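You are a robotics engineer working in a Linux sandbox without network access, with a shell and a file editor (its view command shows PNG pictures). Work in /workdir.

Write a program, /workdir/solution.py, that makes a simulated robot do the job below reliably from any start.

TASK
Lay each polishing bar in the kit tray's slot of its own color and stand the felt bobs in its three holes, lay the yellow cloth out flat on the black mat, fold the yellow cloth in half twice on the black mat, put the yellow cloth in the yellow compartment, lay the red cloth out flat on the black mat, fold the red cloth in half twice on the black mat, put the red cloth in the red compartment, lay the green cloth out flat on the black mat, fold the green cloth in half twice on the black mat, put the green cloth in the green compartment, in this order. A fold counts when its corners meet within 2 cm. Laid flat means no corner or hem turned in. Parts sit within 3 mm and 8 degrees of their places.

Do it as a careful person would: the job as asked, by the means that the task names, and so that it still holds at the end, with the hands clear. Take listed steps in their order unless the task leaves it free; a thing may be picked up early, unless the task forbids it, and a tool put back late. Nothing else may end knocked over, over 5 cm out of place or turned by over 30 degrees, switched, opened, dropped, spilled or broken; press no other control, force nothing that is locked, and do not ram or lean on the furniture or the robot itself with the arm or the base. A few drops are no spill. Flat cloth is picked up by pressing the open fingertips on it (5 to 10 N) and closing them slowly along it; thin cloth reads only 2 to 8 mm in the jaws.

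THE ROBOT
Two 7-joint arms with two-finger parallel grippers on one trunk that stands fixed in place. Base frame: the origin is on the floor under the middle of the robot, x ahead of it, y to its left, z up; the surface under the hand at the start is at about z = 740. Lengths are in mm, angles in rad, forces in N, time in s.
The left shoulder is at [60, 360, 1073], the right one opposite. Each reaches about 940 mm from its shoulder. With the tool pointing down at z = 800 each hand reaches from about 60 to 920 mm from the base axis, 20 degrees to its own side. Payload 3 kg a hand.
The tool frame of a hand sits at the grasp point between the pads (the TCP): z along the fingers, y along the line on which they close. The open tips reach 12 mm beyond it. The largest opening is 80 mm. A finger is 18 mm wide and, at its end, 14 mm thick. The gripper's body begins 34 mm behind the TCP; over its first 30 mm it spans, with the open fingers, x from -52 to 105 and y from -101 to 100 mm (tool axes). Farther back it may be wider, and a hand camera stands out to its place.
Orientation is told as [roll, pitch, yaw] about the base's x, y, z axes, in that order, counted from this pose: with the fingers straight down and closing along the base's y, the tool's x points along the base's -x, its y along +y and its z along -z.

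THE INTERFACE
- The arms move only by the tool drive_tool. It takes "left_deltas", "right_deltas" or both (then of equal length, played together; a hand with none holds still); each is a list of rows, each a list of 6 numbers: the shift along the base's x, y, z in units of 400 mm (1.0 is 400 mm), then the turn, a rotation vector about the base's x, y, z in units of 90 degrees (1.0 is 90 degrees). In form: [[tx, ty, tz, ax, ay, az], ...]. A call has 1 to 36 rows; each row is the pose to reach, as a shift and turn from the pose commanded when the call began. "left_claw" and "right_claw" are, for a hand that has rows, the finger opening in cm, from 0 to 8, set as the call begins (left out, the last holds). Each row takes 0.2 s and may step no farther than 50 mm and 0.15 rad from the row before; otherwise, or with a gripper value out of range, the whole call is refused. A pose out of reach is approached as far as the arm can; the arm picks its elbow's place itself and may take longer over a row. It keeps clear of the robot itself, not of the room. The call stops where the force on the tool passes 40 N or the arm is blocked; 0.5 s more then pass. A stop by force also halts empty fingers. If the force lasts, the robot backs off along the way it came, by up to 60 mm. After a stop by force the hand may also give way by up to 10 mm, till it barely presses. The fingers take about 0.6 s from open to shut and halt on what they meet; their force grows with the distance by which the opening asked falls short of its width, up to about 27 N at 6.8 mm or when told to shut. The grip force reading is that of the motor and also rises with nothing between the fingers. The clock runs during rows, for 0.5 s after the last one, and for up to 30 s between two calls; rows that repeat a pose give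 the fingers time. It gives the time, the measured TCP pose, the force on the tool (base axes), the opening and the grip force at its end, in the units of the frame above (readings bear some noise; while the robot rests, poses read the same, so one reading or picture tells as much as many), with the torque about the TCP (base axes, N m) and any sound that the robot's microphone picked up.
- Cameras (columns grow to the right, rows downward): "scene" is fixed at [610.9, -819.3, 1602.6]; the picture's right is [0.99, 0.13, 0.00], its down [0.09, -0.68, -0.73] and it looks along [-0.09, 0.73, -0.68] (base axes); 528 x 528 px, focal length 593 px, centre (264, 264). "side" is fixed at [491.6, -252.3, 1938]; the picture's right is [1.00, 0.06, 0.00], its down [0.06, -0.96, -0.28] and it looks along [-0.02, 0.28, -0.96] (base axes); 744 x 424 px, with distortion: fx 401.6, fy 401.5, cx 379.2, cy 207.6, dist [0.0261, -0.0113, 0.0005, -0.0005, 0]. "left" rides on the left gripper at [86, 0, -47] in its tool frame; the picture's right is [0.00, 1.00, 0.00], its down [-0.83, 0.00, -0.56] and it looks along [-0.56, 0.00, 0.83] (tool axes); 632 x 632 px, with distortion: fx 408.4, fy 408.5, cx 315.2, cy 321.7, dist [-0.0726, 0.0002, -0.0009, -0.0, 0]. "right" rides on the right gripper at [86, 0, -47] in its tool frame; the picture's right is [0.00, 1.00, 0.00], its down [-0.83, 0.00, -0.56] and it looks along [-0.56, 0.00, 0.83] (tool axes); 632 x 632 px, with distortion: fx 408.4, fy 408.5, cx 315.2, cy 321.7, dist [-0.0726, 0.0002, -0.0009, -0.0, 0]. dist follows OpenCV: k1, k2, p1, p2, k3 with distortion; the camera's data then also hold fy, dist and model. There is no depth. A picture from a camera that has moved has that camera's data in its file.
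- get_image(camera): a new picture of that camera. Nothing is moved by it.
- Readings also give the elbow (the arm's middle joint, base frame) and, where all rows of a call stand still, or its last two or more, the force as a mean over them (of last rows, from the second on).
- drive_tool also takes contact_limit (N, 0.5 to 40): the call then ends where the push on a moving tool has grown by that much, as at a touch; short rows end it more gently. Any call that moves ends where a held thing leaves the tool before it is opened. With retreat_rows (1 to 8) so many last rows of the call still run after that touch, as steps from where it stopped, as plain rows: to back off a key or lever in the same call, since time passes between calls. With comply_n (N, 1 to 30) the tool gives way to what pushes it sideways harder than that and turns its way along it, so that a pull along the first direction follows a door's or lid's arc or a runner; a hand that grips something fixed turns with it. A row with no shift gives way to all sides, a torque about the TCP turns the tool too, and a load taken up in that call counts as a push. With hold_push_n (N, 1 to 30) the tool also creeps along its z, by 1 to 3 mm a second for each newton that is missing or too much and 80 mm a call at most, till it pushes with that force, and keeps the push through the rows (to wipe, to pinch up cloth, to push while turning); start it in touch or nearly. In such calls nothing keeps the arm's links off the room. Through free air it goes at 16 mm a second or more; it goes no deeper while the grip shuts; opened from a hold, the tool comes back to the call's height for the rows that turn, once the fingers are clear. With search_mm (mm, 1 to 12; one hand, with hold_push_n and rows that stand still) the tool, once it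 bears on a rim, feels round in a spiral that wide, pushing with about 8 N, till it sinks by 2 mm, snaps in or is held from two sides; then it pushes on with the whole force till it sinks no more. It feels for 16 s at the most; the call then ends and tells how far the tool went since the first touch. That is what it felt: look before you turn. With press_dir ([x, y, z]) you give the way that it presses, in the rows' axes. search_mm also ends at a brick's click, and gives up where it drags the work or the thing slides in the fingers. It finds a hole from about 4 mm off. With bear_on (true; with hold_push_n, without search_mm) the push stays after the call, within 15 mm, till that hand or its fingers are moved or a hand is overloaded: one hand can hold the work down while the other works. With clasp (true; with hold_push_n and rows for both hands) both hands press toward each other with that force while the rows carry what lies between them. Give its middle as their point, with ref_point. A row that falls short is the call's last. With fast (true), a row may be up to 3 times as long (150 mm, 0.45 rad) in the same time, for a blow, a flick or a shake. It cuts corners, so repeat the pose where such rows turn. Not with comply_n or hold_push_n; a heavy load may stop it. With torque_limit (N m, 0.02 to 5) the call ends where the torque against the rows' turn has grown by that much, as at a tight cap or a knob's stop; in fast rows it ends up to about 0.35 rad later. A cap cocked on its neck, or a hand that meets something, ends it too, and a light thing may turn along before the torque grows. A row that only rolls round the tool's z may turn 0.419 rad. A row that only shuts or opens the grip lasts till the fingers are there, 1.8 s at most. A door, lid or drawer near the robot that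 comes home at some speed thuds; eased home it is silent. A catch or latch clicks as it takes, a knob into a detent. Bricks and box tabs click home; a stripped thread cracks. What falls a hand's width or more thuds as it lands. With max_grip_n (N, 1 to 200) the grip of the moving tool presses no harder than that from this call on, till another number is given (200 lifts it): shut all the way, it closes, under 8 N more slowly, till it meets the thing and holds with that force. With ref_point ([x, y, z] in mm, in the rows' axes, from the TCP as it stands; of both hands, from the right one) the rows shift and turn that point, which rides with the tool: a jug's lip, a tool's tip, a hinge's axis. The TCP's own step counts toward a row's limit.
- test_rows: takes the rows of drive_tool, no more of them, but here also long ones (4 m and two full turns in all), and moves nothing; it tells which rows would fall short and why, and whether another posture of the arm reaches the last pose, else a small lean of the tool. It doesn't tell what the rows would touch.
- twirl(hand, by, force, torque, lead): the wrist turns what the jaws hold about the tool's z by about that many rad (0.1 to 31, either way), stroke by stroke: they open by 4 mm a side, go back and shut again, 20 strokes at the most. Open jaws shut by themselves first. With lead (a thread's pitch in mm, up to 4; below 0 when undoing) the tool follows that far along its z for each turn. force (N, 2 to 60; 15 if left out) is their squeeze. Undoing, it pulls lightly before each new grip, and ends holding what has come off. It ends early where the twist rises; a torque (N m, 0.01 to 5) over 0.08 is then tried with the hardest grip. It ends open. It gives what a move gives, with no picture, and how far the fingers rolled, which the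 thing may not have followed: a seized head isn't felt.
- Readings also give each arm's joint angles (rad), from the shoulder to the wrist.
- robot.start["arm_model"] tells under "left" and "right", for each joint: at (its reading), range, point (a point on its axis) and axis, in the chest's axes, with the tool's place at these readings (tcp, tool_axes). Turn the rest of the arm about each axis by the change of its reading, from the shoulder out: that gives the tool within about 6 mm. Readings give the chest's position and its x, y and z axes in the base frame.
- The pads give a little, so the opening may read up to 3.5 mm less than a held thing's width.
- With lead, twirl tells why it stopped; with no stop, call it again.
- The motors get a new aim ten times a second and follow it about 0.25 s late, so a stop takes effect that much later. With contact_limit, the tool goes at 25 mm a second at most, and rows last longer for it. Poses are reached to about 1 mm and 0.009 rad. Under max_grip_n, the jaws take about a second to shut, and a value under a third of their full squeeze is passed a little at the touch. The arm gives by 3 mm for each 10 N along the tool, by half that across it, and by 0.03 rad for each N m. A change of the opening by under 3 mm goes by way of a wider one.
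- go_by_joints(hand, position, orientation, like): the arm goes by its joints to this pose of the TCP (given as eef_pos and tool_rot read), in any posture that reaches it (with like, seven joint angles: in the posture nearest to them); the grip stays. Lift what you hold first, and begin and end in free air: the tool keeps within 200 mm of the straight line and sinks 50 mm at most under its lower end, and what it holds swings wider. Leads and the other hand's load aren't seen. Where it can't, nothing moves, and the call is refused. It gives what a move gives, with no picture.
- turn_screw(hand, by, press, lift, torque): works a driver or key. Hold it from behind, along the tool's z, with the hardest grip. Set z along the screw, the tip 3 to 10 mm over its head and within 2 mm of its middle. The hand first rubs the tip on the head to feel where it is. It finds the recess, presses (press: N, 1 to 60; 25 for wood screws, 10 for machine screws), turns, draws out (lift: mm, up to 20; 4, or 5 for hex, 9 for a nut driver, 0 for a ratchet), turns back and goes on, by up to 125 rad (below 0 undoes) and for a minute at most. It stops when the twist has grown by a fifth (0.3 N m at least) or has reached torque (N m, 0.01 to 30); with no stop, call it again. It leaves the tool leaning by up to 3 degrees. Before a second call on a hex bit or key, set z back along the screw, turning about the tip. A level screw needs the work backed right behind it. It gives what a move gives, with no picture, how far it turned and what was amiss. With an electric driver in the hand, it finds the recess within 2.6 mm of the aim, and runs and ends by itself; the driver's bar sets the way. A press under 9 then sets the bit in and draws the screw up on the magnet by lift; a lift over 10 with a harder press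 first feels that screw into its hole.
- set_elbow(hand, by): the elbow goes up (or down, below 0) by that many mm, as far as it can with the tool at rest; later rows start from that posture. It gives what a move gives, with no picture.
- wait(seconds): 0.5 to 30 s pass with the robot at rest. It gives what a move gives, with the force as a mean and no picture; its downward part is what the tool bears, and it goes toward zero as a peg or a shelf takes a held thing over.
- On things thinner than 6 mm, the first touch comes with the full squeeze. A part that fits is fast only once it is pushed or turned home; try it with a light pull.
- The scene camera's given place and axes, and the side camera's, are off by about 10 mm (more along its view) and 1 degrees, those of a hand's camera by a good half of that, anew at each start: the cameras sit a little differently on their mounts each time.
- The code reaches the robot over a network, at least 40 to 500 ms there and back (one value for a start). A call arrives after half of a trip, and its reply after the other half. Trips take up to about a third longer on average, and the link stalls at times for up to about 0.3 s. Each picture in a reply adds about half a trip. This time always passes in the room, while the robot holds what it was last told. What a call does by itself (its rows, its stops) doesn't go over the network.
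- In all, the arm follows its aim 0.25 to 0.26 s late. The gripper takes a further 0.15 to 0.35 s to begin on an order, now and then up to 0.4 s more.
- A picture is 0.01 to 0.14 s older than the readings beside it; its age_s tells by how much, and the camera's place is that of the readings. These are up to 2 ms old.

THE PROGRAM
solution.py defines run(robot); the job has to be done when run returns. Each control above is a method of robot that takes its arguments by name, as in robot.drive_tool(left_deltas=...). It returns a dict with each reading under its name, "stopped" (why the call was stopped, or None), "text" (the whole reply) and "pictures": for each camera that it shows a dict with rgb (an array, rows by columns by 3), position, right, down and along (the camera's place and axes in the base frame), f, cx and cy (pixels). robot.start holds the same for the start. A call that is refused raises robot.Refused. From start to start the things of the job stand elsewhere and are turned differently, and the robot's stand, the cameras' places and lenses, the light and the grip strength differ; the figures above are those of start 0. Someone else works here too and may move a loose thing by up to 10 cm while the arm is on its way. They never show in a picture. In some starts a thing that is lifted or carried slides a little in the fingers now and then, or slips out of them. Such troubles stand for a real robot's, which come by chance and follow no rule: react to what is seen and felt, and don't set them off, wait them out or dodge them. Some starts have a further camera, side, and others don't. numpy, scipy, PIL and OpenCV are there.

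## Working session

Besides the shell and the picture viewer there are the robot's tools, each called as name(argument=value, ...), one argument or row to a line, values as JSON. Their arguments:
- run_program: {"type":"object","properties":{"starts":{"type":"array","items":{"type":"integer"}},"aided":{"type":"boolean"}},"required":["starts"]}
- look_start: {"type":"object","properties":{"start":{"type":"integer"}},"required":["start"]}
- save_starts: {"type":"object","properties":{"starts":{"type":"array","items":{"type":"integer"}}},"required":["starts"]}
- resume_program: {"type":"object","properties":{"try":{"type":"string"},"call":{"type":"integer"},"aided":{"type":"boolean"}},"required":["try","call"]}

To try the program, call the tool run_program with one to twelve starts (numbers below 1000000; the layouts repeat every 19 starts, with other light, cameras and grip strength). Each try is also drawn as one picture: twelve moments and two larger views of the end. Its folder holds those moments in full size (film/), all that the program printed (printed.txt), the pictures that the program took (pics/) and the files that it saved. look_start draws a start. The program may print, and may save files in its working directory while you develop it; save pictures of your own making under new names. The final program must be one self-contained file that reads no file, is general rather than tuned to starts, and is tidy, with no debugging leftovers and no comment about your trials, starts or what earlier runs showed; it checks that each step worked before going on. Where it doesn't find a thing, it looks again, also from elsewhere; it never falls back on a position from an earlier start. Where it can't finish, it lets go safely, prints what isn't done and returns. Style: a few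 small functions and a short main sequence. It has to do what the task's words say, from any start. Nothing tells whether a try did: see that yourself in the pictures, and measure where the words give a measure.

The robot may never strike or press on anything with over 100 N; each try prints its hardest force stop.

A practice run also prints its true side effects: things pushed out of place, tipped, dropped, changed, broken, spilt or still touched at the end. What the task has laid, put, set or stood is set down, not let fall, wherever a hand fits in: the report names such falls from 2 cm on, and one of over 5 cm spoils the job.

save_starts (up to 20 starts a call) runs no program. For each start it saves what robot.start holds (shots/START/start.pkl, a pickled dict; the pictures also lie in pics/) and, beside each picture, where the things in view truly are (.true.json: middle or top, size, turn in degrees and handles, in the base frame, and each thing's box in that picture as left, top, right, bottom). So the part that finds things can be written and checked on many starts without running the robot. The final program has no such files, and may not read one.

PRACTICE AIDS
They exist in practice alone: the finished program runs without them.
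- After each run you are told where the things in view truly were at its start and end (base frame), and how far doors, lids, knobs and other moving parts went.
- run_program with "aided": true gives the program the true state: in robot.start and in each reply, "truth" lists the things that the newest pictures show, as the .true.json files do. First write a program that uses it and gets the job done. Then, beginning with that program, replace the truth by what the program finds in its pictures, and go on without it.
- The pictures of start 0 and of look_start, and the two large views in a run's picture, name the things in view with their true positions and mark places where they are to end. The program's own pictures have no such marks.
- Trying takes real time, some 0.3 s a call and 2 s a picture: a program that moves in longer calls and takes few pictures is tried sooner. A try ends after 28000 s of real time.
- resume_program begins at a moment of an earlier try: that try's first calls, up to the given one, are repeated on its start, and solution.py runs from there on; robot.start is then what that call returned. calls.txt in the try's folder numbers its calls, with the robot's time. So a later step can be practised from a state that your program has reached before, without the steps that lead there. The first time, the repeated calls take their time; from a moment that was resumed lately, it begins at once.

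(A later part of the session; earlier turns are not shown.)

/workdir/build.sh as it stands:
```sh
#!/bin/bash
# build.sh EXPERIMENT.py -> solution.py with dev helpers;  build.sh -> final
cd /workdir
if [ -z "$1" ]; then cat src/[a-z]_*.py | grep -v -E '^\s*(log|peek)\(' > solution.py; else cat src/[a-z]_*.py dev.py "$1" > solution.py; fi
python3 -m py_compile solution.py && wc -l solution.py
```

run_program(
  starts=[0,2,4,10,16],
  aided=true,
)

```text
start 0: the program ran to its end; ended at 300 s after 216 calls; force stops 0; side effects: none; picture: runs/038_start0/film.png
truly, at the start (base frame, mm): felt bob middle [728.0, -94.0, 772.0], turned -62.0 degrees; felt bob middle [747.0, -129.0, 772.0], turned -62.0 degrees; felt bob middle [766.0, -165.0, 772.0], turned -62.0 degrees; white polishing bar middle [732.0, 62.0, 752.0], turned -96.0 degrees; brown polishing bar middle [690.0, 1.0, 752.0], turned -97.0 degrees; blue polishing bar middle [714.0, 140.0, 752.0], turned -94.0 degrees; yellow cloth middle [430.0, 384.0, 755.0]; black mat top [480.0, 130.0, 743.0], turned -90.0 degrees; yellow compartment top [427.0, -122.0, 746.0], turned -90.0 degrees; red cloth middle [602.0, 380.0, 753.0]; red compartment top [427.0, -288.0, 746.0], turned -90.0 degrees; green cloth middle [716.0, 236.0, 755.0]; green compartment top [593.0, -288.0, 746.0], turned -90.0 degrees; cream impeller middle [385.0, -550.0, 746.0], turned -76.0 degrees; hose tail middle [560.0, -545.0, 776.0], turned -90.0 degrees; cream impeller middle [467.0, -550.0, 746.0], turned -68.0 degrees
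truly, at the end (base frame, mm): felt bob middle [728.0, -94.0, 772.0], turned -62.0 degrees; felt bob middle [747.0, -129.0, 772.0], turned -62.0 degrees; felt bob middle [766.0, -165.0, 772.0], turned -62.0 degrees; white polishing bar middle [732.0, 62.0, 752.0], turned -96.0 degrees; brown polishing bar middle [690.0, 1.0, 752.0], turned -97.0 degrees; blue polishing bar middle [535.0, -15.0, 755.0], turned -90.0 degrees; yellow cloth middle [430.0, 384.0, 755.0]; black mat top [480.0, 130.0, 743.0], turned -90.0 degrees; yellow compartment top [429.0, -124.0, 746.0], turned -90.0 degrees; red cloth middle [602.0, 380.0, 753.0]; red compartment top [428.0, -290.0, 746.0], turned -90.0 degrees; green cloth middle [716.0, 236.0, 755.0]; green compartment top [594.0, -291.0, 746.0], turned -90.0 degrees; red poppet middle [560.0, -489.0, 765.0], turned -90.0 degrees; hose tail middle [560.0, -545.0, 776.0], turned -90.0 degrees; cream impeller middle [467.0, -550.0, 746.0], turned -68.0 degrees
laying the blue bar: the fingers missed the bar
laying the blue bar: the fingers missed the bar
laying the blue bar: the fingers missed the bar
laying the blue bar: the fingers missed the bar
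laying the blue bar: the fingers missed the bar

start 2: the program ran to its end; ended at 307 s after 220 calls; force stops 0; side effects: none; picture: runs/038_start2/film.png
truly, at the start (base frame, mm): felt bob middle [797.0, 0.0, 772.0], turned -66.0 degrees; felt bob middle [813.0, -37.0, 772.0], turned -66.0 degrees; felt bob middle [830.0, -73.0, 772.0], turned -66.0 degrees; white polishing bar middle [690.0, 58.0, 752.0], turned -87.0 degrees; brown polishing bar middle [701.0, 0.0, 752.0], turned -83.0 degrees; blue polishing bar middle [736.0, 131.0, 752.0], turned -77.0 degrees; yellow cloth middle [430.0, 384.0, 755.0]; black mat top [480.0, 130.0, 743.0], turned -90.0 degrees; yellow compartment top [427.0, -122.0, 746.0], turned -90.0 degrees; red cloth middle [602.0, 380.0, 753.0]; red compartment top [427.0, -288.0, 746.0], turned -90.0 degrees; green cloth middle [716.0, 236.0, 755.0]; green compartment top [593.0, -288.0, 746.0], turned -90.0 degrees; cream impeller middle [385.0, -550.0, 746.0], turned -76.0 degrees; hose tail middle [560.0, -545.0, 776.0], turned -90.0 degrees; cream impeller middle [467.0, -550.0, 746.0], turned -68.0 degrees
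truly, at the end (base frame, mm): felt bob middle [797.0, 0.0, 772.0], turned -66.0 degrees; felt bob middle [813.0, -37.0, 772.0], turned -66.0 degrees; felt bob middle [830.0, -73.0, 772.0], turned -66.0 degrees; white polishing bar middle [690.0, 58.0, 752.0], turned -87.0 degrees; brown polishing bar middle [701.0, 0.0, 752.0], turned -83.0 degrees; blue polishing bar middle [535.0, -23.0, 755.0], turned -90.0 degrees; yellow cloth middle [430.0, 384.0, 755.0]; black mat top [480.0, 130.0, 743.0], turned -90.0 degrees; yellow compartment top [429.0, -124.0, 746.0], turned -90.0 degrees; red cloth middle [602.0, 380.0, 753.0]; red compartment top [428.0, -290.0, 746.0], turned -90.0 degrees; green cloth middle [716.0, 236.0, 755.0]; green compartment top [594.0, -291.0, 746.0], turned -90.0 degrees; red poppet middle [560.0, -489.0, 765.0], turned -90.0 degrees; hose tail middle [560.0, -545.0, 776.0], turned -90.0 degrees; cream impeller middle [467.0, -550.0, 746.0], turned -68.0 degrees
laying the blue bar: the fingers missed the bar
laying the blue bar: the fingers missed the bar
laying the blue bar: the fingers missed the bar
laying the blue bar: the fingers missed the bar
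laying the blue bar: the fingers missed the bar

start 4: the program ran to its end; ended at 298 s after 216 calls; force stops 0; side effects: none; picture: runs/038_start4/film.png
truly, at the start (base frame, mm): felt bob middle [762.0, -127.0, 772.0], turned -100.0 degrees; felt bob middle [755.0, -167.0, 772.0], turned -100.0 degrees; felt bob middle [748.0, -206.0, 772.0], turned -100.0 degrees; white polishing bar middle [693.0, 59.0, 752.0], turned -78.0 degrees; brown polishing bar middle [731.0, -1.0, 752.0], turned -95.0 degrees; blue polishing bar middle [741.0, 123.0, 752.0], turned -82.0 degrees; yellow cloth middle [430.0, 384.0, 755.0]; black mat top [480.0, 130.0, 743.0], turned -90.0 degrees; yellow compartment top [427.0, -122.0, 746.0], turned -90.0 degrees; red cloth middle [602.0, 380.0, 753.0]; red compartment top [427.0, -288.0, 746.0], turned -90.0 degrees; green cloth middle [716.0, 236.0, 755.0]; green compartment top [593.0, -288.0, 746.0], turned -90.0 degrees; polishing kit tray middle [510.0, -205.0, 757.0], turned -90.0 degrees; narrow drilled block middle [755.0, -167.0, 751.0], turned -100.0 degrees
truly, at the end (base frame, mm): felt bob middle [762.0, -127.0, 772.0], turned -100.0 degrees; felt bob middle [755.0, -167.0, 772.0], turned -100.0 degrees; felt bob middle [748.0, -206.0, 772.0], turned -100.0 degrees; white polishing bar middle [693.0, 59.0, 752.0], turned -78.0 degrees; brown polishing bar middle [731.0, -1.0, 752.0], turned -95.0 degrees; blue polishing bar middle [586.0, -28.0, 754.0], turned -91.0 degrees; yellow cloth middle [430.0, 384.0, 755.0]; black mat top [480.0, 130.0, 743.0], turned -90.0 degrees; yellow compartment top [430.0, -127.0, 746.0], turned -91.0 degrees; red cloth middle [602.0, 380.0,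 753.0]; red compartment top [428.0, -293.0, 746.0], turned -91.0 degrees; green cloth middle [716.0, 236.0, 755.0]; green compartment top [594.0, -295.0, 746.0], turned -91.0 degrees; red poppet middle [560.0, -489.0, 765.0], turned -90.0 degrees; hose tail middle [560.0, -545.0, 776.0], turned -90.0 degrees; cream impeller middle [467.0, -550.0, 746.0], turned -68.0 degrees
laying the blue bar: the fingers missed the bar
laying the blue bar: the fingers missed the bar
laying the blue bar: the fingers missed the bar
laying the blue bar: the fingers missed the bar
laying the blue bar: the fingers missed the bar

start 10: the program ran to its end; ended at 354 s after 251 calls; force stops 0; side effects: none; picture: runs/038_start10/film.png
truly, at the start (base frame, mm): felt bob middle [737.0, -75.0, 772.0], turned -103.0 degrees; felt bob middle [729.0, -114.0, 772.0], turned -103.0 degrees; felt bob middle [720.0, -153.0, 772.0], turned -103.0 degrees; white polishing bar middle [720.0, 54.0, 752.0], turned -89.0 degrees; brown polishing bar middle [700.0, 5.0, 752.0], turned -93.0 degrees; blue polishing bar middle [698.0, 123.0, 752.0], turned -72.0 degrees; yellow cloth middle [429.0, 384.0, 755.0]; black mat top [480.0, 130.0, 743.0], turned -90.0 degrees; yellow compartment top [427.0, -122.0, 746.0], turned -90.0 degrees; red cloth middle [602.0, 380.0, 753.0]; red compartment top [427.0, -288.0, 746.0], turned -90.0 degrees; green cloth middle [716.0, 237.0, 755.0]; green compartment top [593.0, -288.0, 746.0], turned -90.0 degrees; polishing kit tray middle [510.0, -205.0, 757.0], turned -90.0 degrees; narrow drilled block middle [729.0, -114.0, 751.0], turned -103.0 degrees
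truly, at the end (base frame, mm): felt bob middle [737.0, -75.0, 772.0], turned -103.0 degrees; felt bob middle [729.0, -114.0, 772.0], turned -103.0 degrees; felt bob middle [720.0, -153.0, 772.0], turned -103.0 degrees; white polishing bar middle [720.0, 54.0, 752.0], turned -89.0 degrees; brown polishing bar middle [700.0, 5.0, 752.0], turned -93.0 degrees; blue polishing bar middle [466.0, -20.0, 755.0], turned -90.0 degrees; yellow cloth middle [429.0, 384.0, 755.0]; black mat top [480.0, 130.0, 743.0], turned -90.0 degrees; yellow compartment top [428.0, -122.0, 746.0], turned -90.0 degrees; red cloth middle [602.0, 380.0, 753.0]; red compartment top [428.0, -288.0, 746.0], turned -90.0 degrees; green cloth middle [716.0, 237.0, 755.0]; green compartment top [594.0, -288.0, 746.0], turned -90.0 degrees; red poppet middle [560.0, -489.0, 765.0], turned -90.0 degrees; hose tail middle [560.0, -545.0, 776.0], turned -90.0 degrees; cream impeller middle [467.0, -550.0, 746.0], turned -68.0 degrees
laying the blue bar: the fingers missed the bar
laying the blue bar: the blue bar is not in sight
laying the blue bar: the blue bar is not in sight
laying the blue bar: the fingers missed the bar
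laying the blue bar: the blue bar is not in sight

start 16: the program ran to its end; ended at 364 s after 244 calls; force stops 1, the hardest at 40 N; side effects: none; picture: runs/038_start16/film.png
truly, at the start (base frame, mm): felt bob middle [784.0, -5.0, 772.0], turned -86.0 degrees; felt bob middle [786.0, -45.0, 772.0], turned -86.0 degrees; felt bob middle [789.0, -85.0, 772.0], turned -86.0 degrees; white polishing bar middle [729.0, 58.0, 752.0], turned -76.0 degrees; brown polishing bar middle [686.0, 1.0, 752.0], turned -91.0 degrees; blue polishing bar middle [695.0, 145.0, 752.0], turned -90.0 degrees; yellow cloth middle [430.0, 384.0, 755.0]; black mat top [480.0, 130.0, 743.0], turned -90.0 degrees; yellow compartment top [427.0, -122.0, 746.0], turned -90.0 degrees; red cloth middle [602.0, 380.0, 753.0]; red compartment top [427.0, -288.0, 746.0], turned -90.0 degrees; green cloth middle [716.0, 236.0, 755.0]; green compartment top [593.0, -288.0, 746.0], turned -90.0 degrees; cream impeller middle [385.0, -550.0, 746.0], turned -76.0 degrees; cream impeller middle [467.0, -550.0, 746.0], turned -68.0 degrees; cream impeller middle [385.0, -635.0, 746.0], turned -90.0 degrees
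truly, at the end (base frame, mm): felt bob middle [784.0, -5.0, 772.0], turned -86.0 degrees; felt bob middle [786.0, -45.0, 772.0], turned -86.0 degrees; felt bob middle [789.0, -85.0, 772.0], turned -86.0 degrees; white polishing bar middle [729.0, 58.0, 752.0], turned -76.0 degrees; brown polishing bar middle [689.0, 3.0, 752.0], turned -95.0 degrees; blue polishing bar middle [617.0, -28.0, 754.0], turned -91.0 degrees; yellow cloth middle [430.0, 384.0, 755.0]; black mat top [480.0, 130.0, 743.0], turned -90.0 degrees; yellow compartment top [431.0, -126.0, 746.0], turned -91.0 degrees; red cloth middle [602.0, 380.0, 753.0]; red compartment top [428.0, -292.0, 746.0], turned -91.0 degrees; green cloth middle [716.0, 236.0, 755.0]; green compartment top [594.0, -295.0, 746.0], turned -91.0 degrees; red poppet middle [560.0, -489.0, 765.0], turned -90.0 degrees; hose tail middle [560.0, -545.0, 776.0], turned -90.0 degrees; cream impeller middle [467.0, -550.0, 746.0], turned -68.0 degrees
laying the blue bar: the fingers missed the bar
laying the blue bar: the fingers missed the bar
laying the blue bar: the fingers missed the bar
laying the blue bar: the fingers missed the bar
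laying the blue bar: the fingers missed the bar
```

```bash
cd /workdir; ./build.sh; for s in 0 2 4 10 16; do echo == $s; grep -E 'SEEN the' runs/038_start$s/log.txt | cut -c1-45; done
```

```text
1430 solution.py
== 0
  SEEN the blue bar 89 [533.5,-14.4,763.9] [5
  SEEN the blue bar 89 [533.5,-14.4,763.9] [5
  SEEN the blue bar 89 [533.5,-14.6,763.9] [5
  SEEN the blue bar 89 [533.3,-14.6,763.9] [5
  SEEN the blue bar 89 [533.7,-15.0,763.9] [5
== 2
  SEEN the blue bar 89 [534.8,-20.9,764.0] [5
  SEEN the blue bar 89 [534.8,-20.9,764.0] [5
  SEEN the blue bar 89 [534.8,-21.9,764.0] [5
  SEEN the blue bar 89 [534.8,-21.7,764.0] [5
  SEEN the blue bar 89 [533.5,-22.5,764.0] [5
== 4
  SEEN the blue bar 89 [585.5,-25.1,763.8] [5
  SEEN the blue bar 89 [585.7,-25.7,763.8] [5
  SEEN the blue bar 89 [585.3,-25.5,763.8] [5
  SEEN the blue bar 89 [585.9,-26.3,763.8] [5
  SEEN the blue bar 89 [585.7,-26.9,763.8] [5
== 10
  SEEN the blue bar 89 [464.1,-17.6,764.1] [4
  SEEN the blue bar 89 [465.2,-19.5,764.1] [4
== 16
  SEEN the blue bar 89 [613.2,-26.5,778.1] [6
  SEEN the blue bar 89 [612.9,-26.5,778.2] [6
  SEEN the blue bar 89 [614.6,-16.7,772.5] [6
  SEEN the blue bar 89 [612.7,-21.2,763.8] [6
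  SEEN the blue bar 89 [613.6,-21.2,763.8] [6
  SEEN the blue bar 89 [616.2,-20.1,763.8] [6
  SEEN the blue bar 89 [614.3,-23.9,752.9] [6
  SEEN the blue bar 89 [618.7,-21.5,763.8] [6
```

```bash
cd /workdir; cp old/v37/src/* src/; ./build.sh; python3 tmp/lint.py; wc -l solution.py; cmp solution.py old/v37/solution.py && echo same; diff old/v34/solution.py solution.py
```

```text
1431 solution.py
unused top {'run'}
unused fn run
unused fn __init__
unused fn __init__
unused fn __init__
unused fn __init__
unused fn __init__
139 functions; longest (22, 'fit_mounts') []
1431 solution.py
same
610a611,622
> def draw_clear(rig, tray, top, yaw):
>     """Press shut fingers on a bar that lies against the tray and work it off the wall, to and fro along its length."""
>     along, axes = heading(yaw), tool(wrap(yaw, PI))
>     away = np.cross(UP, along) * np.sign(np.cross(UP, along) @ (top - tray.insert))
>     travel(rig, "left", top + (TIP + 40) * UP, axes, top[2] + 80, jaws=0, rest=1)
>     rig.go("left", top + (TIP + 6) * UP, axes, step=10, rest=1)
>     press(rig, ["left"], 4)
>     for shift in (25 * along + 8 * away, -25 * along + 24 * away, 32 * away):
>         slide(rig, {"left": (top + shift, axes)}, 4, 3)
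>     lift(rig, ["left"], 60)
> 
> 
619a632,633
>         if 0 < tray.distance(top) < 40:
>             draw_clear(rig, tray, top, yaw)
994a1009,1016
> def hold_up(rig, holder, apex, way=()):
>     """Bring the holder to apex, through the stations of way, and the free hand to where it watches the cloth."""
>     free = OTHER[holder]
>     rig.move({holder: [*way, (apex, outward(holder))], free: [watching(free, apex, 0.45)]}, ease=True)
>     if norm(rig.tcp(holder) - apex) > 30:
>         raise Trouble("the arm does not get the cloth up")
> 
> 
1003,1005c1025
<     rig.move({free: [(apex, outward(free))], holder: [watching(holder, apex, 0.45)]}, ease=True)
<     if norm(rig.tcp(free) - apex) > 30:
<         raise Trouble("the arm does not get the cloth up")
---
>     hold_up(rig, free, apex)
1044,1046c1064,1065
<     apex, free = vec(HANG_AHEAD, mat[1] - 30, mat[2] + HANG_HEIGHT), OTHER[holder]
<     rig.move({holder: [(at(rig.tcp(holder), mat[2] + 340), None), (apex, outward(holder))],
<               free: [watching(free, apex, 0.45)]}, ease=True)
---
>     apex = vec(HANG_AHEAD, mat[1] - 30, mat[2] + HANG_HEIGHT)
>     hold_up(rig, holder, apex, [(at(rig.tcp(holder), mat[2] + 340), None)])
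1405c1424
<     steps = [Step(f"laying the {colour} bar", lay_bar, check_bar, colour, 6) for colour in BAR_COLOURS]
---
>     steps = [Step(f"laying the {colour} bar", lay_bar, check_bar, colour, 8) for colour in BAR_COLOURS]
```

```bash
cd /workdir; cat build.sh; echo ----; cat exp/e22.py; echo ----; cat exp/e21.py; echo ----; cat src/z_main.py; echo ----; sed -n 605,665p solution.py; echo ----; sed -n 1385,1431p solution.py
```

```text
#!/bin/bash
# build.sh EXPERIMENT.py -> solution.py with dev helpers;  build.sh -> final
cd /workdir
if [ -z "$1" ]; then cat src/[a-z]_*.py | grep -v -E '^\s*(log|peek)\(' > solution.py; else cat src/[a-z]_*.py dev.py "$1" > solution.py; fi
python3 -m py_compile solution.py && wc -l solution.py
----
class Stop(BaseException): pass
CAP=1300; STAGE=[0]
_dt=Spy.drive_tool
def _dt2(s,**kw):
    if s.last['t']>CAP: raise Stop()
    return _dt(s,**kw)
Spy.drive_tool=_dt2
def probe(rig,cloth,tag,surface,spots):
    ahead,left=heading(cloth.yaw(0)),heading(cloth.yaw(0)+PI/2); k=cloth.corners(-ahead)[0]; out=[]
    for a,b in spots:
        touch(rig,{'right':(k+a*ahead+b*left,outward('right',cloth.yaw(0)))},surface,2,3)
        z=[rig.tcp('right')[2]]; press(rig,['right'],3); z.append(rig.tcp('right')[2]); press(rig,['right'],8); z.append(rig.tcp('right')[2])
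        lift(rig,['right'],12); out.append(((a,b),[round(float(x-surface),1) for x in z]))
    log('PROBE',tag,out)
_cc=check_corners
def check_corners(rig,colour,cloth,limit):
    _cc(rig,colour,cloth,limit+4)
    if limit>MEET: return
    pose=rig.tcp('right'),rig.axes('right'); inside=rig.tray.distance(cloth.middle)<0
    if not inside:
        c=cloth.corners(vec(-1,0,0))[0]
        rig.go('right',*rig.viewpoint('right',c+vec(12,12,0),150,outward('right',-PI/4,-.35)),jaws=80,rest=1); rig.look('right')
    if inside: probe(rig,cloth,'cell',rig.tray.floors[colour][2]+3,((17,15),(50,45)))
    else: probe(rig,cloth,'mat',MATZ[0]+3,((17,15),(50,45),(17,15),(28,26),(45,12),(15,45),(-25,15)))
    lift(rig,['right'],30); rig.go('right',*pose,jaws=80,rest=1); rig.look('right')
def peek(rig,tag,x=None):
    if tag=='TRY' and x.action is pack_cloth and rig.state['t']>CAP-250: raise Stop()
_ts=take_standing
def take_standing(rig,mat,top,others):
    yaw=_ts(rig,mat,top,others); STAGE[0]+=1
    if STAGE[0] in (2,3):
        lift(rig,['right'],60); rig.go('right',vec(rig.tray.insert[0]+106,top[1]-10,rig.tcp('right')[2]-10),rest=2); rig.stay(['right'],3,jaws=40)
        raise Trouble('STAGED')
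    return yaw
MATZ=[0]
def run(robot):
    robot=Spy(robot); w=which(robot); log('layout',w)
    try:
        rig=Rig(robot); mat=set_up(rig); log('mat',mat); MATZ[0]=mat[2]; find_tray(rig,'right',mat)
        if w in (7,16,14,18): work_through(rig,mat,[Step(f'standing bob {h}',stand_bob,h,4) for h in range(3)])
        order=[('yellow','red','green','yellow'),('yellow','green','red','yellow'),('red','yellow','green','yellow')][w%3]
        work_through(rig,mat,[Step(f'the {c} cloth',pack_cloth,c,5) for c in order+order[1:]])
    except Stop: log('CAP')
    except Exception: log(traceback.format_exc())
----
_run=run
def run(robot):
    robot=Spy(robot); _run(robot)
def peek(*a): pass
----


def run(robot):
    steps = [Step(f"laying the {colour} bar", lay_bar, check_bar, colour, 8) for colour in BAR_COLOURS]
    steps += [Step(f"standing bob {count}", stand_bob, check_bobs, count, 6) for count in (1, 2, 3)]
    steps += [Step(f"packing the {colour} cloth", pack_cloth, check_cloth, colour, 24) for colour in CELLS]
    rig = Rig(robot)
    mat = set_up(rig)
    if mat is not None:
        steps = work_through(rig, mat, steps)
    print("not done: " + ", ".join(step.name for step in steps) if steps else "the kit is packed")
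----
    rig.go("left", top + vec(0, 10, TIP + 6), tool(), jaws=0, rest=1)
    rig.stay(["left"], 3, hold_push_n=4)
    rig.follow({"left": [(rig.tcp("left") + vec(0, 30, 0), None)]}, step=3, hold_push_n=4)
    lift(rig, ["left"], 60)


def draw_clear(rig, tray, top, yaw):
    """Press shut fingers on a bar that lies against the tray and work it off the wall, to and fro along its length."""
    along, axes = heading(yaw), tool(wrap(yaw, PI))
    away = np.cross(UP, along) * np.sign(np.cross(UP, along) @ (top - tray.insert))
    travel(rig, "left", top + (TIP + 40) * UP, axes, top[2] + 80, jaws=0, rest=1)
    rig.go("left", top + (TIP + 6) * UP, axes, step=10, rest=1)
    press(rig, ["left"], 4)
    for shift in (25 * along + 8 * away, -25 * along + 24 * away, 32 * away):
        slide(rig, {"left": (top + shift, axes)}, 4, 3)
    lift(rig, ["left"], 60)


def lay_bar(rig, mat, colour):
    tray = find_tray(rig, "left", mat)

    def no_slot_floor(_, top):
        return top[2] > tray.insert[2] or max(abs(tray.offset(top)[:2])) > CELL / 2

    _, top, yaw = locate(rig, [BAR], colour, mat + vec(220, -90, -MAT_THICK), no_slot_floor, f"the {colour} bar")[0]
    grips = (top + along * heading(yaw) - BAR.grip * UP for along in (0, -18, 18))
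    if not any(grasp(rig, "left", point, wrap(yaw, PI), BAR.width + 8) for point in grips):
        if 0 < tray.distance(top) < 40:
            draw_clear(rig, tray, top, yaw)
        raise Trouble("the fingers missed the bar")
    if rig.width("left") < BAR.width - 3:
        roll_over(rig, mat)
        raise Trouble("the bar lay on its side")
    seat_part(rig, mat, tray, BAR, top, wrap(yaw, PI), colour)
    check_bar(rig, mat, colour, "left")


def take_standing(rig, mat, top, others):
    """Grip a standing bob with the fingers clear of its neighbours and the hand clear of the wall; gives the yaw."""
    def room(yaw):
        fingers = [top + side * 20 * heading(yaw + PI / 2) for side in (1, -1)]
        return min([28] + [norm(finger - other) for finger in fingers for other in others]) - abs(yaw)

    yaws = [yaw for yaw in (0.35, -0.35, 0.7, -0.7) if top[0] + 52 * np.cos(yaw) + 101 * abs(np.sin(yaw)) < mat[0] + 410]
    yaw = max([0.0] + yaws, key=room)
    if not grasp(rig, "right", top - BOB.grip * UP, yaw, BOB.width + 8):
        raise Trouble("the fingers missed the bob")
    return yaw


def fetch_fallen(rig, mat, top, yaw):
    """Lay a fallen bob on the mat, held by its head or its shank wherever the hand fits in; tells whether it did."""
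    by_head = [(0, sixths * PI / 6, 30) for sixths in (0, 3, 1, -1, 2, -2)]
    for along, turn, opening in by_head + [(25, 0, 20), (-25, 0, 20), (14, PI / 2, 66), (-14, PI / 2, 66)]:
        if grasp(rig, "right", top + along * heading(yaw) - 9 * UP, wrap(yaw + turn, PI, 0.45), opening, 17):
            set_down(rig, "right", mat + (BOB.width + rig.tcp("right")[2] - top[2]) * UP, tool(turn), opening)
            return True
    return False


def lying_bob(rig, mat):
----
    except (Trouble, ValueError) as trouble:
        print(f"{name}: {trouble}")
        recover(rig, mat)
        return False


def next_step(rig, mat, done):
    """The number of the step that follows those done, or of an earlier one that the handling of a cloth has upset."""
    if done[-1].action is pack_cloth:
        for number, step in enumerate(done[:-1]):
            if not works(rig, mat, step.name, step.check, rig, mat, step.thing):
                return number
    return len(done)


def work_through(rig, mat, steps):
    """Take the steps in their order, each until it works; gives those that are left."""
    number, tries = 0, [step.tries for step in steps]
    while number < len(steps) and tries[number]:
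        step = steps[number]
        tries[number] -= 1
        if works(rig, mat, step.name, step.action, rig, mat, step.thing):
            print(f"{step.name}: done")
            number = next_step(rig, mat, steps[:number + 1])
    recover(rig, mat)
    return steps[number:]


def set_up(rig):
    """The middle of the mat, once the cameras are calibrated on it, or None."""
    for _ in range(3):
        try:
            return calibrate(rig)
        except Trouble as trouble:
            print(f"looking at the mat: {trouble}")
    return None


def run(robot):
    steps = [Step(f"laying the {colour} bar", lay_bar, check_bar, colour, 8) for colour in BAR_COLOURS]
    steps += [Step(f"standing bob {count}", stand_bob, check_bobs, count, 6) for count in (1, 2, 3)]
    steps += [Step(f"packing the {colour} cloth", pack_cloth, check_cloth, colour, 24) for colour in CELLS]
    rig = Rig(robot)
    mat = set_up(rig)
    if mat is not None:
        steps = work_through(rig, mat, steps)
    print("not done: " + ", ".join(step.name for step in steps) if steps else "the kit is packed")
```

```bash
cd /workdir; grep -n "class Rig" -A75 solution.py | head -130; cat tmp/mock.py | head -60
```

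```text
202:class Rig:
203-    """The robot, driven by poses in the base frame, with calibrated hand cameras."""
204-
205-    def __init__(self, robot):
206-        self.robot, self.state = robot, robot.start
207-        self.mount = {hand: np.zeros(6) for hand in HANDS}
208-        self.gains = {hand: np.ones(3) for hand in HANDS}
209-        self.camera, self.tray = {}, None
210-        for hand in HANDS:
211-            data, axes = robot.start["pictures"][hand], self.axes(hand)
212-            self.camera[hand] = (data["position"] - self.tcp(hand)) @ axes, data["along"] @ axes
213-
214-    def tcp(self, hand):
215-        return vec(*self.state[hand + "_eef_pos"])
216-
217-    def axes(self, hand):
218-        return tool(*self.state[hand + "_tool_rot"][::-1])
219-
220-    def width(self, hand):
221-        return self.state[hand + "_width"]
222-
223-    def look(self, hand):
224-        place = self.tcp(hand) + self.axes(hand) @ self.camera[hand][0]
225-        return Picture(self.robot.get_image(camera=hand)["pictures"][hand], place, self.mount[hand], self.gains[hand])
226-
227-    def viewpoint(self, hand, target, distance, axes):
228-        """The tool pose from which the hand's camera looks at target."""
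229-        place, along = self.camera[hand]
230-        return target - axes @ (place + distance * along), axes
231-
232-    def drive(self, rows, jaws=None, **options):
233-        """One call with rows of (shift in mm, turn in rad); tells why it was stopped, if it was."""
234-        for hand, steps in rows.items():
235-            options[hand + "_deltas"] = (np.array(steps, float) / np.repeat([400, PI / 2], 3)).tolist()
236-            if jaws is not None:
237-                options[hand + "_claw"] = jaws / 10
238-        try:
239-            self.state = self.robot.drive_tool(**options)
240-        except self.robot.Refused as refusal:
241-            raise Trouble(f"a move was refused: {refusal}") from refusal
242-        return self.state["stopped"]
243-
244-    def stay(self, hands, rows=1, **options):
245-        return self.drive({hand: np.zeros((rows, 6)) for hand in hands}, **options)
246-
247-    def follow(self, ways, step=45.0, ease=False, rest=0, **options):
248-        """Take each hand through its (point, axes) stations in step with the other; axes may be None."""
249-        paths = self.interpolate(ways, step, ease, rest)
250-        bases = {hand: (self.tcp(hand), self.axes(hand)) for hand in ways}
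251-        for first in range(0, max(map(len, paths.values())), 36):
252-            parts = {hand: path[first:first + 36] for hand, path in paths.items()}
253-            rows = {hand: [[*(point - bases[hand][0]), *Rotation.from_matrix(axes @ bases[hand][1].T).as_rotvec()]
254-                           for point, axes in part] for hand, part in parts.items()}
255-            if self.drive(rows, **options):
256-                break
257-            bases = {hand: part[-1] for hand, part in parts.items()}
258-        return self.state["stopped"]
259-
260-    def interpolate(self, ways, step, ease, rest):
261-        count, legs = max(map(len, ways.values())), {}
262-        for hand, way in ways.items():
263-            point, axes, legs[hand] = self.tcp(hand), self.axes(hand), []
264-            for goal, goal_axes in list(way) + [way[-1]] * (count - len(way)):
265-                goal_axes = axes if goal_axes is None else goal_axes
266-                legs[hand].append((point, axes, goal - point, Rotation.from_matrix(goal_axes @ axes.T).as_rotvec()))
267-                point, axes = goal, goal_axes
268-        cost = np.max([[max(norm(leg[2]) / step, norm(leg[3]) / 0.14, 1e-6) for leg in legs[hand]] for hand in ways], 0)
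269-        ticks = np.arange(int(np.ceil(cost.sum())) + 4 * ease)
270-        speed = np.minimum(np.minimum(ticks + 1, len(ticks) - ticks), 5 if ease else 1)
271-        progress = np.interp(np.cumsum(speed) / speed.sum() * cost.sum(), np.r_[0, np.cumsum(cost)], range(count + 1))
272-        paths = {hand: [] for hand in ways}
273-        for part in np.r_[progress, [count] * rest]:
274-            index = min(int(part), count - 1)
275-            for hand in ways:
276-                point, axes, shift, turn = legs[hand][index]
277-                paths[hand].append((point + (part - index) * shift, spin((part - index) * turn) @ axes))
import pickle,sys,os
src=open('/workdir/solution.py').read(); os.makedirs('/tmp/mock',exist_ok=True); os.chdir('/tmp/mock'); open('log.txt','w')
exec(compile(src,'solution.py','exec'))
import glob
class Mock:
    class Refused(Exception): pass
    def __init__(s):
        s.start=pickle.load(open(sorted(glob.glob('/workdir/shots/0/start.pkl'))[0],'rb')); s.st={k:v for k,v in s.start.items() if k!='pictures'}; s.st['text']=''; s.st['stopped']=None; s.w=2.0
    def drive_tool(s,**kw):
        st=dict(s.st)
        for h in HANDS:
            if h+'_deltas' in kw:
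                R=np.array(kw[h+'_deltas'])*np.repeat([400,PI/2],3); assert 1<=len(R)<=36; P=np.vstack([np.zeros(6),R])
                assert np.linalg.norm(np.diff(P[:,:3],axis=0),axis=1).max()<=50, 'long'
                r=Rotation.from_rotvec(P[:,3:]); assert (r[1:]*r[:-1].inv()).magnitude().max()<=.15,'turn'
                st[h+'_eef_pos']=(vec(*st[h+'_eef_pos'])+R[-1,:3]).tolist()
                ax=spin(R[-1,3:])@tool(*st[h+'_tool_rot'][::-1]); st[h+'_tool_rot']=Rotation.from_matrix(ax@np.diag([-1.,1,-1])).as_euler('xyz').tolist()
                if h+'_claw' in kw: assert 0<=kw[h+'_claw']<=8; st[h+'_width']=max(round(kw[h+'_claw']*10,1),s.w); n=len(R)
                n=len(R); h0=h
        st['stopped']='touch' if 'contact_limit' in kw else None
        if kw.get('contact_limit')==2.5 and s.w>10: st[h0+'_eef_pos'][2]+=12
        st['t']+=n*.2+.8; st['text']=' '.join('%s%s'%(h[0],np.round(st[h+'_tool_rot'],2).tolist()) for h in HANDS if h+'_deltas' in kw).replace(', ',','); s.st=st; return st
    def go_by_joints(s,hand,position,orientation,like): s.st=dict(s.st); s.st[hand+'_joint angles']=like; return s.st
    def test_rows(s,**k): return {'text':'fine'}
    def __getattr__(s,k): return lambda **kw:1/0
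    def wait(s,seconds): return s.st
    def get_image(s,camera): return {'pictures':s.start['pictures']}
def rect(mid,yaw,L,W,near,reach,cell):
    class P: pass
    pl=Plan.__new__(Plan); pl.corner=near-vec(reach,reach,0); pl.cell=cell; st=np.arange(0,2*reach,cell)
    pl.points=pl.corner+np.stack(np.meshgrid(st,st,[0.],indexing='ij'),-1)[:,:,0]; q=(pl.points-mid)@spin(UP*yaw)
    pl.rgb=np.zeros(pl.points.shape,np.float32)+100; pl.seen=np.ones(q.shape[:2],bool)
    return Cloth(pl,(np.abs(q[...,0])<L/2)&(np.abs(q[...,1])<W/2))
MAT0=vec(480,130,742.4); SH=[(0.,243,243)]
calibrate=lambda rig:MAT0.copy()
def see_cloth(p,c,near,reach=320): return rect(MAT0,*SH[0],near,reach,1.)
def see_tray(p,near): return Tray(p,{c:vec(530,-122+52*i,774) for c,i in zip(BAR_COLOURS,(-1,0,1))})
NL=[0]
def locate(rig,kinds,colour,near,wanted,what):
    NL[0]+=1; kind=kinds[NL[0]%len(kinds)]; survey(rig,kind.hand,near,lambda p,t:1,''); rig.robot._r.w=kind.width-1.5; wanted(kind,near); return [(kind,near+vec(10,10,kind.levels[0]),.1)]
FULL=set(); Tray.filled=lambda s,k,seat:seat in FULL
_sp=seat_part
def seat_part(*a): _sp(*a); FULL.add(a[-1])
def lowest_tip(rig,h,c): return rig.tcp(h)-vec(0,0,310)
def wrapf(name,shape):
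    f=globals()[name]
    def g(*a,**k):
        r=f(*a,**k); SH[0]=shape; return r
    globals()[name]=g
exec(open('/workdir/tmp/mock_shapes.py').read())
run(Mock())
```

```bash
cd /workdir; cp old/v37/solution.py solution.py; cat >> solution.py <<'EOF'


class Stop(BaseException): pass
class Capped:
    def __init__(s, r): s._r, s._n = r, 0
    def __getattr__(s, k):
        if k in ("drive_tool", "get_image", "go_by_joints", "wait", "test_rows"):
            s._n += 1
            if s._n > 800: raise Stop()
        return getattr(s._r, k)
_run = run
def run(robot):
    try: _run(Capped(robot))
    except Stop: print("CUT SHORT BY MY CALL CAP")
EOF
python3 -m py_compile solution.py && echo ok
```

```text
ok
```

run_program(
  starts=[98,99,100,101],
)

```text
start 98: the program ran to its end; ended at 1582 s after 800 calls; force stops 4, the hardest at 40 N; side effects: pk green is still touched; picture: runs/039_start98/film.png
truly, at the start (base frame, mm): felt bob middle [727.0, -129.0, 772.0], turned -59.0 degrees; felt bob middle [748.0, -164.0, 772.0], turned -59.0 degrees; felt bob middle [768.0, -198.0, 772.0], turned -59.0 degrees; white polishing bar middle [680.0, 59.0, 752.0], turned -82.0 degrees; brown polishing bar middle [712.0, 6.0, 752.0], turned -87.0 degrees; blue polishing bar middle [692.0, 133.0, 752.0], turned -108.0 degrees; yellow cloth middle [429.0, 384.0, 755.0]; black mat top [480.0, 130.0, 743.0], turned -90.0 degrees; yellow compartment top [427.0, -122.0, 746.0], turned -90.0 degrees; red cloth middle [602.0, 380.0, 753.0]; red compartment top [427.0, -288.0, 746.0], turned -90.0 degrees; green cloth middle [716.0, 237.0, 755.0]; green compartment top [593.0, -288.0, 746.0], turned -90.0 degrees; cream impeller middle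 [385.0, -550.0, 746.0], turned -76.0 degrees; cream impeller middle [467.0, -550.0, 746.0], turned -68.0 degrees; cream impeller middle [385.0, -635.0, 746.0], turned -90.0 degrees
truly, at the end (base frame, mm): felt bob middle [659.0, -172.0, 780.0], turned -39.0 degrees; felt bob middle [659.0, -121.0, 780.0], turned -38.0 degrees; felt bob middle [659.0, -68.0, 780.0], turned -58.0 degrees; white polishing bar middle [596.0, -69.0, 775.0], turned -90.0 degrees; brown polishing bar middle [596.0, -121.0, 775.0], turned -90.0 degrees; blue polishing bar middle [597.0, -172.0, 775.0], turned -89.0 degrees; yellow cloth middle [425.0, -125.0, 751.0]; black mat top [480.0, 130.0, 743.0], turned -90.0 degrees; yellow compartment top [430.0, -121.0, 746.0], turned -90.0 degrees; red cloth middle [428.0, -293.0, 751.0]; red compartment top [430.0, -287.0, 746.0], turned -90.0 degrees; green cloth middle [415.0, 160.0, 749.0]; green compartment top [596.0, -287.0, 746.0], turned -90.0 degrees; polishing kit tray middle [513.0, -204.0, 757.0], turned -90.0 degrees; narrow drilled block middle [747.0, -164.0, 751.0], turned -58.0 degrees
laying the brown bar: done
laying the white bar: done
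laying the blue bar: done
standing bob 1: done
standing bob 2: done
standing bob 3: done
packing the yellow cloth: done
packing the red cloth: done
packing the green cloth: the first fold is not neat
CUT SHORT BY MY CALL CAP

start 99: the program ran to its end; ended at 1467 s after 800 calls; force stops 3, the hardest at 40 N; side effects: pk yellow is still touched; picture: runs/039_start99/film.png
truly, at the start (base frame, mm): felt bob middle [762.0, -127.0, 772.0], turned -100.0 degrees; felt bob middle [755.0, -167.0, 772.0], turned -100.0 degrees; felt bob middle [748.0, -206.0, 772.0], turned -100.0 degrees; white polishing bar middle [693.0, 59.0, 752.0], turned -78.0 degrees; brown polishing bar middle [731.0, -1.0, 752.0], turned -95.0 degrees; blue polishing bar middle [741.0, 123.0, 752.0], turned -82.0 degrees; yellow cloth middle [430.0, 384.0, 755.0]; black mat top [480.0, 130.0, 743.0], turned -90.0 degrees; yellow compartment top [427.0, -122.0, 746.0], turned -90.0 degrees; red cloth middle [602.0, 380.0, 753.0]; red compartment top [427.0, -288.0, 746.0], turned -90.0 degrees; green cloth middle [716.0, 236.0, 755.0]; green compartment top [593.0, -288.0, 746.0], turned -90.0 degrees; polishing kit tray middle [510.0, -205.0, 757.0], turned -90.0 degrees; narrow drilled block middle [755.0, -167.0, 751.0], turned -100.0 degrees; red poppet middle [560.0, -489.0, 765.0], turned -90.0 degrees
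truly, at the end (base frame, mm): felt bob middle [658.0, -69.0, 780.0], turned -100.0 degrees; felt bob middle [658.0, -121.0, 780.0], turned -140.0 degrees; felt bob middle [658.0, -173.0, 780.0], turned -140.0 degrees; white polishing bar middle [594.0, -69.0, 775.0], turned -89.0 degrees; brown polishing bar middle [595.0, -122.0, 775.0], turned -91.0 degrees; blue polishing bar middle [596.0, -174.0, 775.0], turned -90.0 degrees; yellow cloth middle [400.0, 160.0, 747.0]; black mat top [480.0, 130.0, 743.0], turned -90.0 degrees; red cloth middle [602.0, 380.0, 753.0]; red compartment top [429.0, -288.0, 746.0], turned -90.0 degrees; green cloth middle [717.0, 237.0, 755.0]; green compartment top [595.0, -288.0, 746.0], turned -90.0 degrees; polishing kit tray middle [512.0, -205.0, 757.0], turned -90.0 degrees; narrow drilled block middle [755.0, -167.0, 751.0], turned -100.0 degrees
laying the brown bar: done
laying the white bar: done
laying the blue bar: done
standing bob 1: done
standing bob 2: done
standing bob 3: done
packing the yellow cloth: the cloth does not lie flat
packing the yellow cloth: the first fold is not neat
packing the yellow cloth: the first fold is not neat
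packing the yellow cloth: the cloth does not lie flat
packing the yellow cloth: the first fold is not neat
packing the yellow cloth: a corner is turned in
CUT SHORT BY MY CALL CAP

start 100: the program ran to its end; ended at 1496 s after 800 calls; force stops 1, the hardest at 40 N; side effects: none; picture: runs/039_start100/film.png
truly, at the start (base frame, mm): felt bob middle [762.0, -82.0, 772.0], turned -62.0 degrees; felt bob middle [781.0, -117.0, 772.0], turned -62.0 degrees; felt bob middle [800.0, -152.0, 772.0], turned -62.0 degrees; white polishing bar middle [717.0, 60.0, 752.0], turned -82.0 degrees; brown polishing bar middle [701.0, 3.0, 752.0], turned -83.0 degrees; blue polishing bar middle [699.0, 124.0, 752.0], turned -73.0 degrees; yellow cloth middle [430.0, 384.0, 755.0]; black mat top [480.0, 130.0, 743.0], turned -90.0 degrees; yellow compartment top [427.0, -122.0, 746.0], turned -90.0 degrees; red cloth middle [602.0, 380.0, 753.0]; red compartment top [427.0, -288.0, 746.0], turned -90.0 degrees; green cloth middle [716.0, 236.0, 755.0]; green compartment top [593.0, -288.0, 746.0], turned -90.0 degrees; narrow drilled block middle [781.0, -117.0, 751.0], turned -62.0 degrees; polishing kit tray middle [510.0, -205.0, 757.0], turned -90.0 degrees
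truly, at the end (base frame, mm): felt bob middle [659.0, -174.0, 780.0], turned -42.0 degrees; felt bob middle [658.0, -122.0, 780.0], turned -42.0 degrees; felt bob middle [658.0, -70.0, 780.0], turned -58.0 degrees; white polishing bar middle [596.0, -69.0, 775.0], turned -90.0 degrees; brown polishing bar middle [596.0, -122.0, 775.0], turned -90.0 degrees; blue polishing bar middle [596.0, -173.0, 775.0], turned -90.0 degrees; yellow cloth middle [480.0, 129.0, 745.0]; black mat top [480.0, 130.0, 743.0], turned -90.0 degrees; yellow compartment top [429.0, -122.0, 746.0], turned -90.0 degrees; red cloth middle [602.0, 380.0, 753.0]; red compartment top [429.0, -288.0, 746.0], turned -90.0 degrees; green cloth middle [716.0, 238.0, 755.0]; green compartment top [595.0, -288.0, 746.0], turned -90.0 degrees; polishing kit tray middle [512.0, -205.0, 757.0], turned -90.0 degrees; narrow drilled block middle [781.0, -117.0, 751.0], turned -62.0 degrees
laying the brown bar: done
laying the white bar: done
laying the blue bar: done
standing bob 1: done
standing bob 2: done
standing bob 3: done
packing the yellow cloth: the cloth does not lie neatly in its compartment
packing the yellow cloth: a corner is turned in
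packing the yellow cloth: the second fold is not neat
CUT SHORT BY MY CALL CAP

start 101: the program ran to its end; ended at 1554 s after 800 calls; force stops 0; side effects: pk red is still touched; picture: runs/039_start101/film.png
truly, at the start (base frame, mm): felt bob middle [798.0, -35.0, 772.0], turned -102.0 degrees; felt bob middle [790.0, -74.0, 772.0], turned -102.0 degrees; felt bob middle [782.0, -113.0, 772.0], turned -102.0 degrees; white polishing bar middle [684.0, 70.0, 752.0], turned -95.0 degrees; brown polishing bar middle [678.0, 5.0, 752.0], turned -93.0 degrees; blue polishing bar middle [697.0, 130.0, 752.0], turned -88.0 degrees; yellow cloth middle [430.0, 384.0, 755.0]; black mat top [480.0, 130.0, 743.0], turned -90.0 degrees; yellow compartment top [427.0, -122.0, 746.0], turned -90.0 degrees; red cloth middle [602.0, 380.0, 753.0]; red compartment top [427.0, -288.0, 746.0], turned -90.0 degrees; green cloth middle [716.0, 236.0, 755.0]; green compartment top [593.0, -288.0, 746.0], turned -90.0 degrees; polishing kit tray middle [510.0, -205.0, 757.0], turned -90.0 degrees; narrow drilled block middle [790.0, -74.0, 751.0], turned -102.0 degrees
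truly, at the end (base frame, mm): felt bob middle [658.0, -70.0, 780.0], turned -103.0 degrees; felt bob middle [658.0, -122.0, 780.0], turned -123.0 degrees; felt bob middle [658.0, -174.0, 780.0], turned -142.0 degrees; white polishing bar middle [595.0, -71.0, 775.0], turned -90.0 degrees; brown polishing bar middle [595.0, -123.0, 775.0], turned -90.0 degrees; blue polishing bar middle [594.0, -175.0, 775.0], turned -89.0 degrees; yellow cloth middle [426.0, -126.0, 750.0]; black mat top [480.0, 130.0, 743.0], turned -90.0 degrees; yellow compartment top [428.0, -122.0, 746.0], turned -90.0 degrees; red cloth middle [496.0, 133.0, 1202.0]; red compartment top [428.0, -288.0, 746.0], turned -90.0 degrees; green cloth middle [717.0, 238.0, 755.0]; green compartment top [594.0, -289.0, 746.0], turned -90.0 degrees; polishing kit tray middle [511.0, -205.0, 757.0], turned -90.0 degrees; red poppet middle [560.0, -489.0, 765.0], turned -90.0 degrees; small drilled block middle [560.0, -515.0, 751.0], turned -90.0 degrees
laying the brown bar: done
laying the white bar: done
laying the blue bar: done
standing bob 1: done
standing bob 2: done
standing bob 3: done
packing the yellow cloth: the cloth does not lie neatly in its compartment
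packing the yellow cloth: the fingers missed the lower layer
clearing the hands: stopped in row 18 (right hand): the held thing left the tool; the commanded pose is now the measured one
packing the yellow cloth: done
CUT SHORT BY MY CALL CAP
```

```bash
cd /workdir; ./build.sh; cmp solution.py old/v37/solution.py && echo same
```

```text
1431 solution.py
same
```

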